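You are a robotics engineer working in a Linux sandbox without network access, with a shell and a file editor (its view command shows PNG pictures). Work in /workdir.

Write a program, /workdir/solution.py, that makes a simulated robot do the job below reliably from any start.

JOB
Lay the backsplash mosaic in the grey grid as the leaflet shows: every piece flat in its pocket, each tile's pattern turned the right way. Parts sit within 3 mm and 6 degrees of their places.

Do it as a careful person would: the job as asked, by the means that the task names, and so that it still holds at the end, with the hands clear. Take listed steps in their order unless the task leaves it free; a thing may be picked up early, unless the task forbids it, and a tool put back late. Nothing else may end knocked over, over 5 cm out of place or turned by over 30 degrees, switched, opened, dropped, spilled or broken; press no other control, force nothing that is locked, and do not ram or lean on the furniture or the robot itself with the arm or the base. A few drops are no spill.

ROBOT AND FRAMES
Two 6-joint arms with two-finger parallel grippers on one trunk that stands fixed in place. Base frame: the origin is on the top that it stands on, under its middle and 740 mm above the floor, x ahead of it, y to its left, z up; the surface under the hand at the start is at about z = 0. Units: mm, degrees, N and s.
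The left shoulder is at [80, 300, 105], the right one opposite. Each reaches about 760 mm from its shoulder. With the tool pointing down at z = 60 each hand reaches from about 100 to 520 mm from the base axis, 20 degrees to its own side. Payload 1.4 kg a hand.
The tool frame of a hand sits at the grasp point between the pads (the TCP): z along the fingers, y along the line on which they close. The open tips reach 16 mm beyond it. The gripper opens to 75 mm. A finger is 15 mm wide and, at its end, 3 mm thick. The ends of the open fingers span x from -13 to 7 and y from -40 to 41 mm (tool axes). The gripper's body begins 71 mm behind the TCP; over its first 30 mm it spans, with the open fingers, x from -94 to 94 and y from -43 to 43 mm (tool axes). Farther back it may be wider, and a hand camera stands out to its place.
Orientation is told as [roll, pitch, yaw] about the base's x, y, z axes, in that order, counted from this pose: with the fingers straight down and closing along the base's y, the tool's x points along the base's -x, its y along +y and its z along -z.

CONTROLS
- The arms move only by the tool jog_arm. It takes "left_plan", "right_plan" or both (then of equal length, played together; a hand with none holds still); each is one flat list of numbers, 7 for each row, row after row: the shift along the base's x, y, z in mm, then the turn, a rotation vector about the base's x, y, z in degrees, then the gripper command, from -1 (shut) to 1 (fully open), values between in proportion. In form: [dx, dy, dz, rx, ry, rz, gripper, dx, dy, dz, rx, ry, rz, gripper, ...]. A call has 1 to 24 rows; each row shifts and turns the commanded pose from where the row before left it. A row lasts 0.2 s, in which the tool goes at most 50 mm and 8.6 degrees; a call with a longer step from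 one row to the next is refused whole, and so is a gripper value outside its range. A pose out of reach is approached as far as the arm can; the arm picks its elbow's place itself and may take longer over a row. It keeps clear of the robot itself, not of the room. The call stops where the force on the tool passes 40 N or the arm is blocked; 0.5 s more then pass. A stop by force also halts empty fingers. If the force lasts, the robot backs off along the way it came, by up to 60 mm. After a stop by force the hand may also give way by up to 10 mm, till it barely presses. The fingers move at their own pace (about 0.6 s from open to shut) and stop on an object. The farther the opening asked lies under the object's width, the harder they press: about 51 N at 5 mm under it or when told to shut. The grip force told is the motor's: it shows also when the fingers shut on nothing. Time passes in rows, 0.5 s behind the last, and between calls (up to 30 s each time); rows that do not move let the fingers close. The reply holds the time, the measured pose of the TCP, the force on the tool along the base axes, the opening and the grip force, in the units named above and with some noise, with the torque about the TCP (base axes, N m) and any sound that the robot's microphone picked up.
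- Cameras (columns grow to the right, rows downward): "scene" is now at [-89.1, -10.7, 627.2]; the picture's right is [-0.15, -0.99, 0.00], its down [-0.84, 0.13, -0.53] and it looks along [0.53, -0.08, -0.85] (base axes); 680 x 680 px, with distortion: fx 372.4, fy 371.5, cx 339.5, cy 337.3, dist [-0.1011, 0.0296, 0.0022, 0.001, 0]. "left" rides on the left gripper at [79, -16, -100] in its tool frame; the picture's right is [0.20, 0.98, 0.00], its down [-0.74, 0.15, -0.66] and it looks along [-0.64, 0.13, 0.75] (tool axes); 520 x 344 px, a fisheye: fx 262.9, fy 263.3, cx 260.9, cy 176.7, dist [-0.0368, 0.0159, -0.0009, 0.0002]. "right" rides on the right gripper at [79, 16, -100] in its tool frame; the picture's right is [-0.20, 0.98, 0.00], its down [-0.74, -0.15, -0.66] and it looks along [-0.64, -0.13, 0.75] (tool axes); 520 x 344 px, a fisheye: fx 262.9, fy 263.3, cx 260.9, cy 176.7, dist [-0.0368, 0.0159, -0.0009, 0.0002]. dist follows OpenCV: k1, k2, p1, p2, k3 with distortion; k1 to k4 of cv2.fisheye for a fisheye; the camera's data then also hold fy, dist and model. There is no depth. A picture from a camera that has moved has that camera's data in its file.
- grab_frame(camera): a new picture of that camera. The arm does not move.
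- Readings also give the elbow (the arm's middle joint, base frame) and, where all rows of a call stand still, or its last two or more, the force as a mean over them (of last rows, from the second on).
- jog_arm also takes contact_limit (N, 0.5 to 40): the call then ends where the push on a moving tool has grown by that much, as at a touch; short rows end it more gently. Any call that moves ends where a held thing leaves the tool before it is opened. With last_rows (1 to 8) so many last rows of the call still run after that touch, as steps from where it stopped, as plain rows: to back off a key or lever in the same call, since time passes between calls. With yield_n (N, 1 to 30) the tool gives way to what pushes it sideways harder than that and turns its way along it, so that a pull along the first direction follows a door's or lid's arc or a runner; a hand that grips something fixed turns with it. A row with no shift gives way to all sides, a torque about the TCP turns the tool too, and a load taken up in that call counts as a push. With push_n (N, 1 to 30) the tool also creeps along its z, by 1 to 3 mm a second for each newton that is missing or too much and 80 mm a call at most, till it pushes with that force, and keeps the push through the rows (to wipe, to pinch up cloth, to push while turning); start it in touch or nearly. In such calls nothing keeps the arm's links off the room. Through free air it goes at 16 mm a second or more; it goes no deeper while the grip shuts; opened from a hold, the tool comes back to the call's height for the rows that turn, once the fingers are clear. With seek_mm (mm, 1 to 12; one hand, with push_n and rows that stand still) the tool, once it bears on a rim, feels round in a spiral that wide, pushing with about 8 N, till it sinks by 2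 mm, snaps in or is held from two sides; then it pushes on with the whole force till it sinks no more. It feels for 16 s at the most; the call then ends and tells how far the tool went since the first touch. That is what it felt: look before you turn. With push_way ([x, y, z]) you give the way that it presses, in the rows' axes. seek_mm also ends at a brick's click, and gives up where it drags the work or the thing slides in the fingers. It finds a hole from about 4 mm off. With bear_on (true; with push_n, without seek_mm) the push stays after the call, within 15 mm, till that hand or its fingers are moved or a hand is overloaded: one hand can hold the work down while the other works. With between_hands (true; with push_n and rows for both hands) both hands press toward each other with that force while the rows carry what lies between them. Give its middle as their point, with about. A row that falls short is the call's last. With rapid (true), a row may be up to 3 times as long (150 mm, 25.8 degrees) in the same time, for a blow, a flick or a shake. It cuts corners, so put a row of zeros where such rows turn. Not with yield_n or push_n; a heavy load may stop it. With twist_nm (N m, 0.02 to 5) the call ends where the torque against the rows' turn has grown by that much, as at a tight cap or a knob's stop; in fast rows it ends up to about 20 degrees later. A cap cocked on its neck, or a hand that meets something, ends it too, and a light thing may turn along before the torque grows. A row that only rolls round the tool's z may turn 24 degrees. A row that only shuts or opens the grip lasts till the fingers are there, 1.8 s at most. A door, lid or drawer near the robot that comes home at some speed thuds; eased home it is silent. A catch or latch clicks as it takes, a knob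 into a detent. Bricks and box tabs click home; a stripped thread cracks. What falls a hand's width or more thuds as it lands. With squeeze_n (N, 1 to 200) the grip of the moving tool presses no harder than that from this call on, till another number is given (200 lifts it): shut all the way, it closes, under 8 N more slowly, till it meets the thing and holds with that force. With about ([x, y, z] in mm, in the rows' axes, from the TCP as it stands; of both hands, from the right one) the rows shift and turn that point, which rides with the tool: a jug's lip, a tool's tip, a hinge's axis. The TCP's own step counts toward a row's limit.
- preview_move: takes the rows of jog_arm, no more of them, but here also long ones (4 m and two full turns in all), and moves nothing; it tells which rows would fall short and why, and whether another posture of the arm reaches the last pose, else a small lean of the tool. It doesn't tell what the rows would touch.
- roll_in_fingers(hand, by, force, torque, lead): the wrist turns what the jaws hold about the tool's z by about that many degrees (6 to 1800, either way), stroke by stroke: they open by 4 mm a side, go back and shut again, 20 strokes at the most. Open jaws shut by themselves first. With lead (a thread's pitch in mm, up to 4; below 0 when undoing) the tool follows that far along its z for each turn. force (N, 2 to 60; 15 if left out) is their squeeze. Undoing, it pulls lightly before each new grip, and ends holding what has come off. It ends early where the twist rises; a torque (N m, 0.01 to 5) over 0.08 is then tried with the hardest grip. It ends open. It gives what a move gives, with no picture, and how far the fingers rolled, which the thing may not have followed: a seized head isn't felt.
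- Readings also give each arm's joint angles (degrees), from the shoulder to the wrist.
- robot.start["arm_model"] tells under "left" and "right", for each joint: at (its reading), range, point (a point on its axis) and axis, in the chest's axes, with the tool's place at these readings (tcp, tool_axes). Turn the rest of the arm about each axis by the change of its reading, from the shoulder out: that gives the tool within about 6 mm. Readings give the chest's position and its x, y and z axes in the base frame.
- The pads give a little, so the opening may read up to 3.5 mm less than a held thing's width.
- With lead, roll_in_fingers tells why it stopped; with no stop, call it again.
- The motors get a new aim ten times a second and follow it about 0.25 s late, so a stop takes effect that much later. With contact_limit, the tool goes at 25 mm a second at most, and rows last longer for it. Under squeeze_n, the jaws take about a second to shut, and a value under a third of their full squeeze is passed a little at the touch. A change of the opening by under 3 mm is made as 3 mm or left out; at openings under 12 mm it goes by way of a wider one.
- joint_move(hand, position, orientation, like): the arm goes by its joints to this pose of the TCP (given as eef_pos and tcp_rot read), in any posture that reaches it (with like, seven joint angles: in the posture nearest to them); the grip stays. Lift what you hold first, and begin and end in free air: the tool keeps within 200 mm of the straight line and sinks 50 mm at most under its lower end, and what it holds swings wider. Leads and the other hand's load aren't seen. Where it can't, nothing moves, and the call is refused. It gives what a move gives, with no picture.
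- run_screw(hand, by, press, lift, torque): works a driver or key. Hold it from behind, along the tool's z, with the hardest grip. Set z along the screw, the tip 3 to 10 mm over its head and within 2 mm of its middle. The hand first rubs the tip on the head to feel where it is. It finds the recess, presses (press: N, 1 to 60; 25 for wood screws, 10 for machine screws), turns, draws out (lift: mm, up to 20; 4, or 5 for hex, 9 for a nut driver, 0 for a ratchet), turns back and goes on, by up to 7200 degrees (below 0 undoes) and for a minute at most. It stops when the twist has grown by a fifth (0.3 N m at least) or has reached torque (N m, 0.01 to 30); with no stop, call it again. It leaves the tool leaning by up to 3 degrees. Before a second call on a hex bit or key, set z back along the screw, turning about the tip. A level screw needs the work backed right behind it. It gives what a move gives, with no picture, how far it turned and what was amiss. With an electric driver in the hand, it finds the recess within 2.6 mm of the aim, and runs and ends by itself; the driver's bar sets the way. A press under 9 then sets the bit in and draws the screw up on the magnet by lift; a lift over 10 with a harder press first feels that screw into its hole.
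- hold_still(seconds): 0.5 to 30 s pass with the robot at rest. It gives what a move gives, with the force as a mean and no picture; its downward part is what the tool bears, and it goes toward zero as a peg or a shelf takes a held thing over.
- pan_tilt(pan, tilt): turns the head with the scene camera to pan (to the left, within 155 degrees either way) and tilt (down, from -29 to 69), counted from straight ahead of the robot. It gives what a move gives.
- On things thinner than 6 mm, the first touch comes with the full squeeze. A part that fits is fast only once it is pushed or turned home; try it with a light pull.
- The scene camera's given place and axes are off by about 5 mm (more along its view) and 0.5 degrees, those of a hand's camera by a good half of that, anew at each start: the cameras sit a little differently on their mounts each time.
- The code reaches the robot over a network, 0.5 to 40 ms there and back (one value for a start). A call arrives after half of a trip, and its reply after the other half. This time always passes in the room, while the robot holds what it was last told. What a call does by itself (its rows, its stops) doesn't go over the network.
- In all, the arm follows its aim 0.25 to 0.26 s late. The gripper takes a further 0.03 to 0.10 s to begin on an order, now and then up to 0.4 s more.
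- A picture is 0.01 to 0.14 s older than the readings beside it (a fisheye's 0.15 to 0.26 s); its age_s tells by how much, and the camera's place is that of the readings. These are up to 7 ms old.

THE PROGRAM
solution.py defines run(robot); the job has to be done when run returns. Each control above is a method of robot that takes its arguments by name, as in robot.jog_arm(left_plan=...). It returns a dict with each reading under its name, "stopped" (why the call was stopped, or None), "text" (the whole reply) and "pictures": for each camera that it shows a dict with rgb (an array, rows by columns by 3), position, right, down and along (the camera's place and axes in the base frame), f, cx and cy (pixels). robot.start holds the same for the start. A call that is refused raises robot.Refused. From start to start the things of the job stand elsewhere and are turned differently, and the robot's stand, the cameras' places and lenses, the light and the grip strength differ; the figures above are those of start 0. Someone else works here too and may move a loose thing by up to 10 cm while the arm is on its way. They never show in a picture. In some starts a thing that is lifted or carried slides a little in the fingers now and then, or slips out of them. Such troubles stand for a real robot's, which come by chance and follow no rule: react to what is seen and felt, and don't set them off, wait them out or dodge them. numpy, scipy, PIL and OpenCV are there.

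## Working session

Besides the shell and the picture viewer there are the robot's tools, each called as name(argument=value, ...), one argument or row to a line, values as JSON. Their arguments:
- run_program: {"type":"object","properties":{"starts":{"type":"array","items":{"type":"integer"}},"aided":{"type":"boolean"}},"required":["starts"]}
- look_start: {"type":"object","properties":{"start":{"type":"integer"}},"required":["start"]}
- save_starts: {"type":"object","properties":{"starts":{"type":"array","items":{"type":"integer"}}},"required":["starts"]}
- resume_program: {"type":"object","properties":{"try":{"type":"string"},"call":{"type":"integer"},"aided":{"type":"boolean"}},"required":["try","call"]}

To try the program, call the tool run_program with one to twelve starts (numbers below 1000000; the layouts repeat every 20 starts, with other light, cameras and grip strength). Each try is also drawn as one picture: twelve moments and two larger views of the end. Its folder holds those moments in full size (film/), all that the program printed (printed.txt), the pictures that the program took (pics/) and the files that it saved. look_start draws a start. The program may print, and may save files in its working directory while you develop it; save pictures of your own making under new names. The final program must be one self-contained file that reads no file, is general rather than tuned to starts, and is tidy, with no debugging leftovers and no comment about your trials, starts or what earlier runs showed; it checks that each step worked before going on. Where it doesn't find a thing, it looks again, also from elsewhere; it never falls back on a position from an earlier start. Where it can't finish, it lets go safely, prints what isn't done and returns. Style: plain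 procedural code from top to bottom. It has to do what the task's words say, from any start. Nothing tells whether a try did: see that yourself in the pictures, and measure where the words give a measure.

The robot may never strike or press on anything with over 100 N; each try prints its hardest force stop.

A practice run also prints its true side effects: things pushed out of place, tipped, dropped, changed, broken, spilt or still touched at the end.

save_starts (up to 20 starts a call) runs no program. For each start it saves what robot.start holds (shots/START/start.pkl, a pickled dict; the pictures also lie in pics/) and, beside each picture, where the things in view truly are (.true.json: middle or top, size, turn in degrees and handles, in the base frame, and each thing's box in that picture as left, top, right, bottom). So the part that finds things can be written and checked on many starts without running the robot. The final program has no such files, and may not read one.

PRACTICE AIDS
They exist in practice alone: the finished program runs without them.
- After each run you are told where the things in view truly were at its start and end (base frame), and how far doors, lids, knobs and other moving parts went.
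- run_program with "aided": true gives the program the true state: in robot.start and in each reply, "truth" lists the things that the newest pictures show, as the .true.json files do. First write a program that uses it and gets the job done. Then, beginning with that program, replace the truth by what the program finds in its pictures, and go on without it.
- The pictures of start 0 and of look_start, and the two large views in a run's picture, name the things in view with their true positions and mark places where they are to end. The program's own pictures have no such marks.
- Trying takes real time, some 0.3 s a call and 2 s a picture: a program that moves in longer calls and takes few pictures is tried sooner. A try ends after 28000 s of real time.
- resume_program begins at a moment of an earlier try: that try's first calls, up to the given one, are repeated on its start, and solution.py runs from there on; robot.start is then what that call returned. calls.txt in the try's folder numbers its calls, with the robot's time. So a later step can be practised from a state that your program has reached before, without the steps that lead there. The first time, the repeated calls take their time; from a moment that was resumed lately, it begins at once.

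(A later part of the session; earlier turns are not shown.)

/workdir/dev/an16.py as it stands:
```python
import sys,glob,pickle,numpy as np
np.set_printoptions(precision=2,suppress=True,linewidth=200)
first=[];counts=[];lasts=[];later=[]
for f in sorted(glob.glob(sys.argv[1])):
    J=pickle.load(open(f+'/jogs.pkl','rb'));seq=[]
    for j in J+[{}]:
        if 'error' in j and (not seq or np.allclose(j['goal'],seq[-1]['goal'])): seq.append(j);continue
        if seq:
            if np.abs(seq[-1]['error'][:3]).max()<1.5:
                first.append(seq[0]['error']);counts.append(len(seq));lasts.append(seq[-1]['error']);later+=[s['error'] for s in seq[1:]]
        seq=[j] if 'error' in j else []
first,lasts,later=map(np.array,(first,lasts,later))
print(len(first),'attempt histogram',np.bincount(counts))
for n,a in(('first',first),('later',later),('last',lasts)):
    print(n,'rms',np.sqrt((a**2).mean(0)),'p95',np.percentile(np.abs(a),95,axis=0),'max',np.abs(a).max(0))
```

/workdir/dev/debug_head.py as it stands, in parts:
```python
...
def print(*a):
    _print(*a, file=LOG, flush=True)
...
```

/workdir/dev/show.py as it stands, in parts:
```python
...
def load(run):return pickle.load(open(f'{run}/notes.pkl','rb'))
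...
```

run_program(
  starts=[21,22,23,30],
)

```text
start 21: the program ran to its end; ended at 4805 s after 2747 calls; force stops 0; side effects: none; picture: runs/011_start21/film.png
truly, at the start (base frame, mm): blue tile middle [180.0, 25.0, 24.0], turned -93.0 degrees; yellow tile middle [180.0, -435.0, 24.0], turned -178.0 degrees; yellow tile middle [265.0, 105.0, 24.0], turned -89.0 degrees; blue tile middle [180.0, -355.0, 24.0], turned -92.0 degrees; green tile middle [350.0, -355.0, 24.0], turned -87.0 degrees; red tile middle [265.0, -435.0, 24.0], turned 93.0 degrees; red tile middle [350.0, 105.0, 24.0], turned -2.0 degrees; green tile middle [265.0, -355.0, 24.0], turned 89.0 degrees; blue tile middle [180.0, 105.0, 24.0], turned -177.0 degrees; yellow tile middle [265.0, 25.0, 24.0], turned -1.0 degrees; yellow tile middle [350.0, -435.0, 24.0], turned 179.0 degrees; blue tile middle [350.0, 25.0, 24.0], turned 88.0 degrees; long border strip middle [285.0, 230.0, 27.0], turned 0.0 degrees; short border strip middle [285.0, 180.0, 27.0], turned 0.0 degrees; long border strip middle [285.0, -560.0, 27.0], turned 0.0 degrees; short border strip middle [285.0, -510.0, 27.0], turned 0.0 degrees
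truly, at the end (base frame, mm): blue tile middle [337.0, -87.0, 21.0], turned 180.0 degrees; yellow tile middle [234.0, -191.0, 21.0], turned 0.0 degrees; yellow tile middle [337.0, -140.0, 21.0], turned -180.0 degrees; blue tile middle [234.0, -243.0, 21.0], turned 0.0 degrees; green tile middle [285.0, -87.0, 21.0], turned 0.0 degrees; red tile middle [285.0, -139.0, 21.0], turned -180.0 degrees; red tile middle [285.0, -191.0, 21.0], turned 0.0 degrees; green tile middle [285.0, -243.0, 21.0], turned -180.0 degrees; blue tile middle [234.0, -87.0, 21.0], turned -90.0 degrees; yellow tile middle [337.0, -191.0, 21.0], turned 90.0 degrees; yellow tile middle [234.0, -139.0, 21.0], turned -90.0 degrees; blue tile middle [337.0, -243.0, 21.0], turned 90.0 degrees; long border strip middle [285.0, 230.0, 27.0], turned 0.0 degrees; short border strip middle [285.0, -52.0, 24.0], turned 0.0 degrees; long border strip middle [197.0, -166.0, 24.0], turned 90.0 degrees; short border strip middle [285.0, -279.0, 24.0], turned 0.0 degrees
real 5934 cpu 308 empty [14, 18, 19]

start 22: the program ran to its end; ended at 4197 s after 2059 calls; force stops 1, the hardest at 40 N; side effects: none; picture: runs/011_start22/film.png
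truly, at the start (base frame, mm): blue tile middle [230.0, 75.0, 24.0], turned -93.0 degrees; yellow tile middle [230.0, -385.0, 24.0], turned -178.0 degrees; yellow tile middle [315.0, 155.0, 24.0], turned -89.0 degrees; blue tile middle [230.0, -305.0, 24.0], turned -92.0 degrees; green tile middle [400.0, -305.0, 24.0], turned -87.0 degrees; red tile middle [315.0, -385.0, 24.0], turned 93.0 degrees; red tile middle [400.0, 155.0, 24.0], turned -2.0 degrees; green tile middle [315.0, -305.0, 24.0], turned 89.0 degrees; blue tile middle [230.0, 155.0, 24.0], turned -177.0 degrees; yellow tile middle [315.0, 75.0, 24.0], turned -1.0 degrees; yellow tile middle [400.0, -385.0, 24.0], turned 179.0 degrees; blue tile middle [400.0, 75.0, 24.0], turned 88.0 degrees; long border strip middle [335.0, 280.0, 27.0], turned 0.0 degrees; short border strip middle [335.0, 230.0, 27.0], turned 0.0 degrees; long border strip middle [335.0, -510.0, 27.0], turned 0.0 degrees; short border strip middle [335.0, -460.0, 27.0], turned 0.0 degrees
truly, at the end (base frame, mm): blue tile middle [287.0, -31.0, 21.0], turned -90.0 degrees; yellow tile middle [287.0, -134.0, 21.0], turned -1.0 degrees; yellow tile middle [286.0, -82.0, 21.0], turned -90.0 degrees; blue tile middle [390.0, -187.0, 21.0], turned 90.0 degrees; green tile middle [338.0, -187.0, 21.0], turned 180.0 degrees; red tile middle [338.0, -135.0, 21.0], turned 0.0 degrees; red tile middle [338.0, -83.0, 21.0], turned 180.0 degrees; green tile middle [339.0, -30.0, 21.0], turned 0.0 degrees; blue tile middle [286.0, -186.0, 21.0], turned 0.0 degrees; yellow tile middle [390.0, -135.0, 21.0], turned 90.0 degrees; yellow tile middle [391.0, -83.0, 21.0], turned 180.0 degrees; blue tile middle [391.0, -31.0, 21.0], turned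 180.0 degrees; long border strip middle [252.0, -109.0, 24.0], turned -90.0 degrees; short border strip middle [290.0, -22.0, 36.0], turned 59.0 degrees; long border strip middle [427.0, -110.0, 24.0], turned 90.0 degrees; short border strip middle [339.0, -223.0, 24.0], turned 0.0 degrees
real 4956 cpu 462 empty [12, 17, 18, 19]

start 23: the program ran to its end; ended at 6140 s after 2870 calls; force stops 0; side effects: none; picture: runs/011_start23/film.png
truly, at the start (base frame, mm): blue tile middle [180.0, 75.0, 24.0], turned -93.0 degrees; yellow tile middle [180.0, -385.0, 24.0], turned -178.0 degrees; yellow tile middle [265.0, 155.0, 24.0], turned -89.0 degrees; blue tile middle [180.0, -305.0, 24.0], turned -92.0 degrees; green tile middle [350.0, -305.0, 24.0], turned -87.0 degrees; red tile middle [265.0, -385.0, 24.0], turned 93.0 degrees; red tile middle [350.0, 155.0, 24.0], turned -2.0 degrees; green tile middle [265.0, -305.0, 24.0], turned 89.0 degrees; blue tile middle [180.0, 155.0, 24.0], turned -177.0 degrees; yellow tile middle [265.0, 75.0, 24.0], turned -1.0 degrees; yellow tile middle [350.0, -385.0, 24.0], turned 179.0 degrees; blue tile middle [350.0, 75.0, 24.0], turned 88.0 degrees; long border strip middle [285.0, 280.0, 27.0], turned 0.0 degrees; short border strip middle [285.0, 230.0, 27.0], turned 0.0 degrees; long border strip middle [285.0, -510.0, 27.0], turned 0.0 degrees; short border strip middle [285.0, -460.0, 27.0], turned 0.0 degrees
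truly, at the end (base frame, mm): blue tile middle [336.0, -193.0, 21.0], turned 90.0 degrees; yellow tile middle [232.0, -141.0, 21.0], turned 0.0 degrees; yellow tile middle [232.0, -89.0, 21.0], turned -90.0 degrees; blue tile middle [232.0, -193.0, 21.0], turned 0.0 degrees; green tile middle [284.0, -37.0, 21.0], turned 0.0 degrees; red tile middle [284.0, -141.0, 21.0], turned 0.0 degrees; red tile middle [284.0, -89.0, 21.0], turned -180.0 degrees; green tile middle [285.0, -194.0, 21.0], turned 180.0 degrees; blue tile middle [232.0, -37.0, 21.0], turned -90.0 degrees; yellow tile middle [336.0, -141.0, 21.0], turned 90.0 degrees; yellow tile middle [336.0, -89.0, 21.0], turned -180.0 degrees; blue tile middle [336.0, -37.0, 21.0], turned -180.0 degrees; long border strip middle [309.0, 279.0, 27.0], turned 180.0 degrees; short border strip middle [285.0, -2.0, 24.0], turned -180.0 degrees; long border strip middle [380.0, -91.0, 31.0], turned -134.0 degrees; short border strip middle [285.0, -230.0, 24.0], turned 0.0 degrees
real 7137 cpu 761 empty [1, 14, 15, 16, 17, 18, 19]

start 30: the program ran to its end; ended at 4853 s after 2224 calls; force stops 0; side effects: none; picture: runs/011_start30/film.png
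truly, at the start (base frame, mm): blue tile middle [230.0, 75.0, 24.0], turned -93.0 degrees; yellow tile middle [230.0, -385.0, 24.0], turned -178.0 degrees; yellow tile middle [315.0, 155.0, 24.0], turned -89.0 degrees; blue tile middle [230.0, -305.0, 24.0], turned -92.0 degrees; green tile middle [400.0, -305.0, 24.0], turned -87.0 degrees; red tile middle [315.0, -385.0, 24.0], turned 93.0 degrees; red tile middle [400.0, 155.0, 24.0], turned -2.0 degrees; green tile middle [315.0, -305.0, 24.0], turned 89.0 degrees; blue tile middle [230.0, 155.0, 24.0], turned -177.0 degrees; yellow tile middle [315.0, 75.0, 24.0], turned -1.0 degrees; yellow tile middle [400.0, -385.0, 24.0], turned 179.0 degrees; blue tile middle [400.0, 75.0, 24.0], turned 88.0 degrees; long border strip middle [335.0, 280.0, 27.0], turned 0.0 degrees; short border strip middle [335.0, 230.0, 27.0], turned 0.0 degrees; long border strip middle [335.0, -510.0, 27.0], turned 0.0 degrees; short border strip middle [335.0, -460.0, 27.0], turned 0.0 degrees
truly, at the end (base frame, mm): blue tile middle [276.0, -189.0, 21.0], turned -1.0 degrees; yellow tile middle [276.0, -137.0, 21.0], turned -1.0 degrees; yellow tile middle [277.0, -85.0, 21.0], turned -91.0 degrees; blue tile middle [379.0, -190.0, 21.0], turned 89.0 degrees; green tile middle [327.0, -190.0, 21.0], turned 179.0 degrees; red tile middle [329.0, -86.0, 21.0], turned 179.0 degrees; red tile middle [328.0, -138.0, 21.0], turned -1.0 degrees; green tile middle [330.0, -34.0, 21.0], turned -1.0 degrees; blue tile middle [277.0, -34.0, 21.0], turned -91.0 degrees; yellow tile middle [380.0, -139.0, 21.0], turned 89.0 degrees; yellow tile middle [381.0, -87.0, 21.0], turned 179.0 degrees; blue tile middle [381.0, -34.0, 21.0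], turned 179.0 degrees; long border strip middle [241.0, -111.0, 24.0], turned -91.0 degrees; short border strip middle [331.0, 2.0, 24.0], turned -1.0 degrees; long border strip middle [417.0, -114.0, 24.0], turned 89.0 degrees; short border strip middle [327.0, -226.0, 24.0], turned -1.0 degrees
real 5489 cpu 713 empty [16, 17, 18, 19]
```

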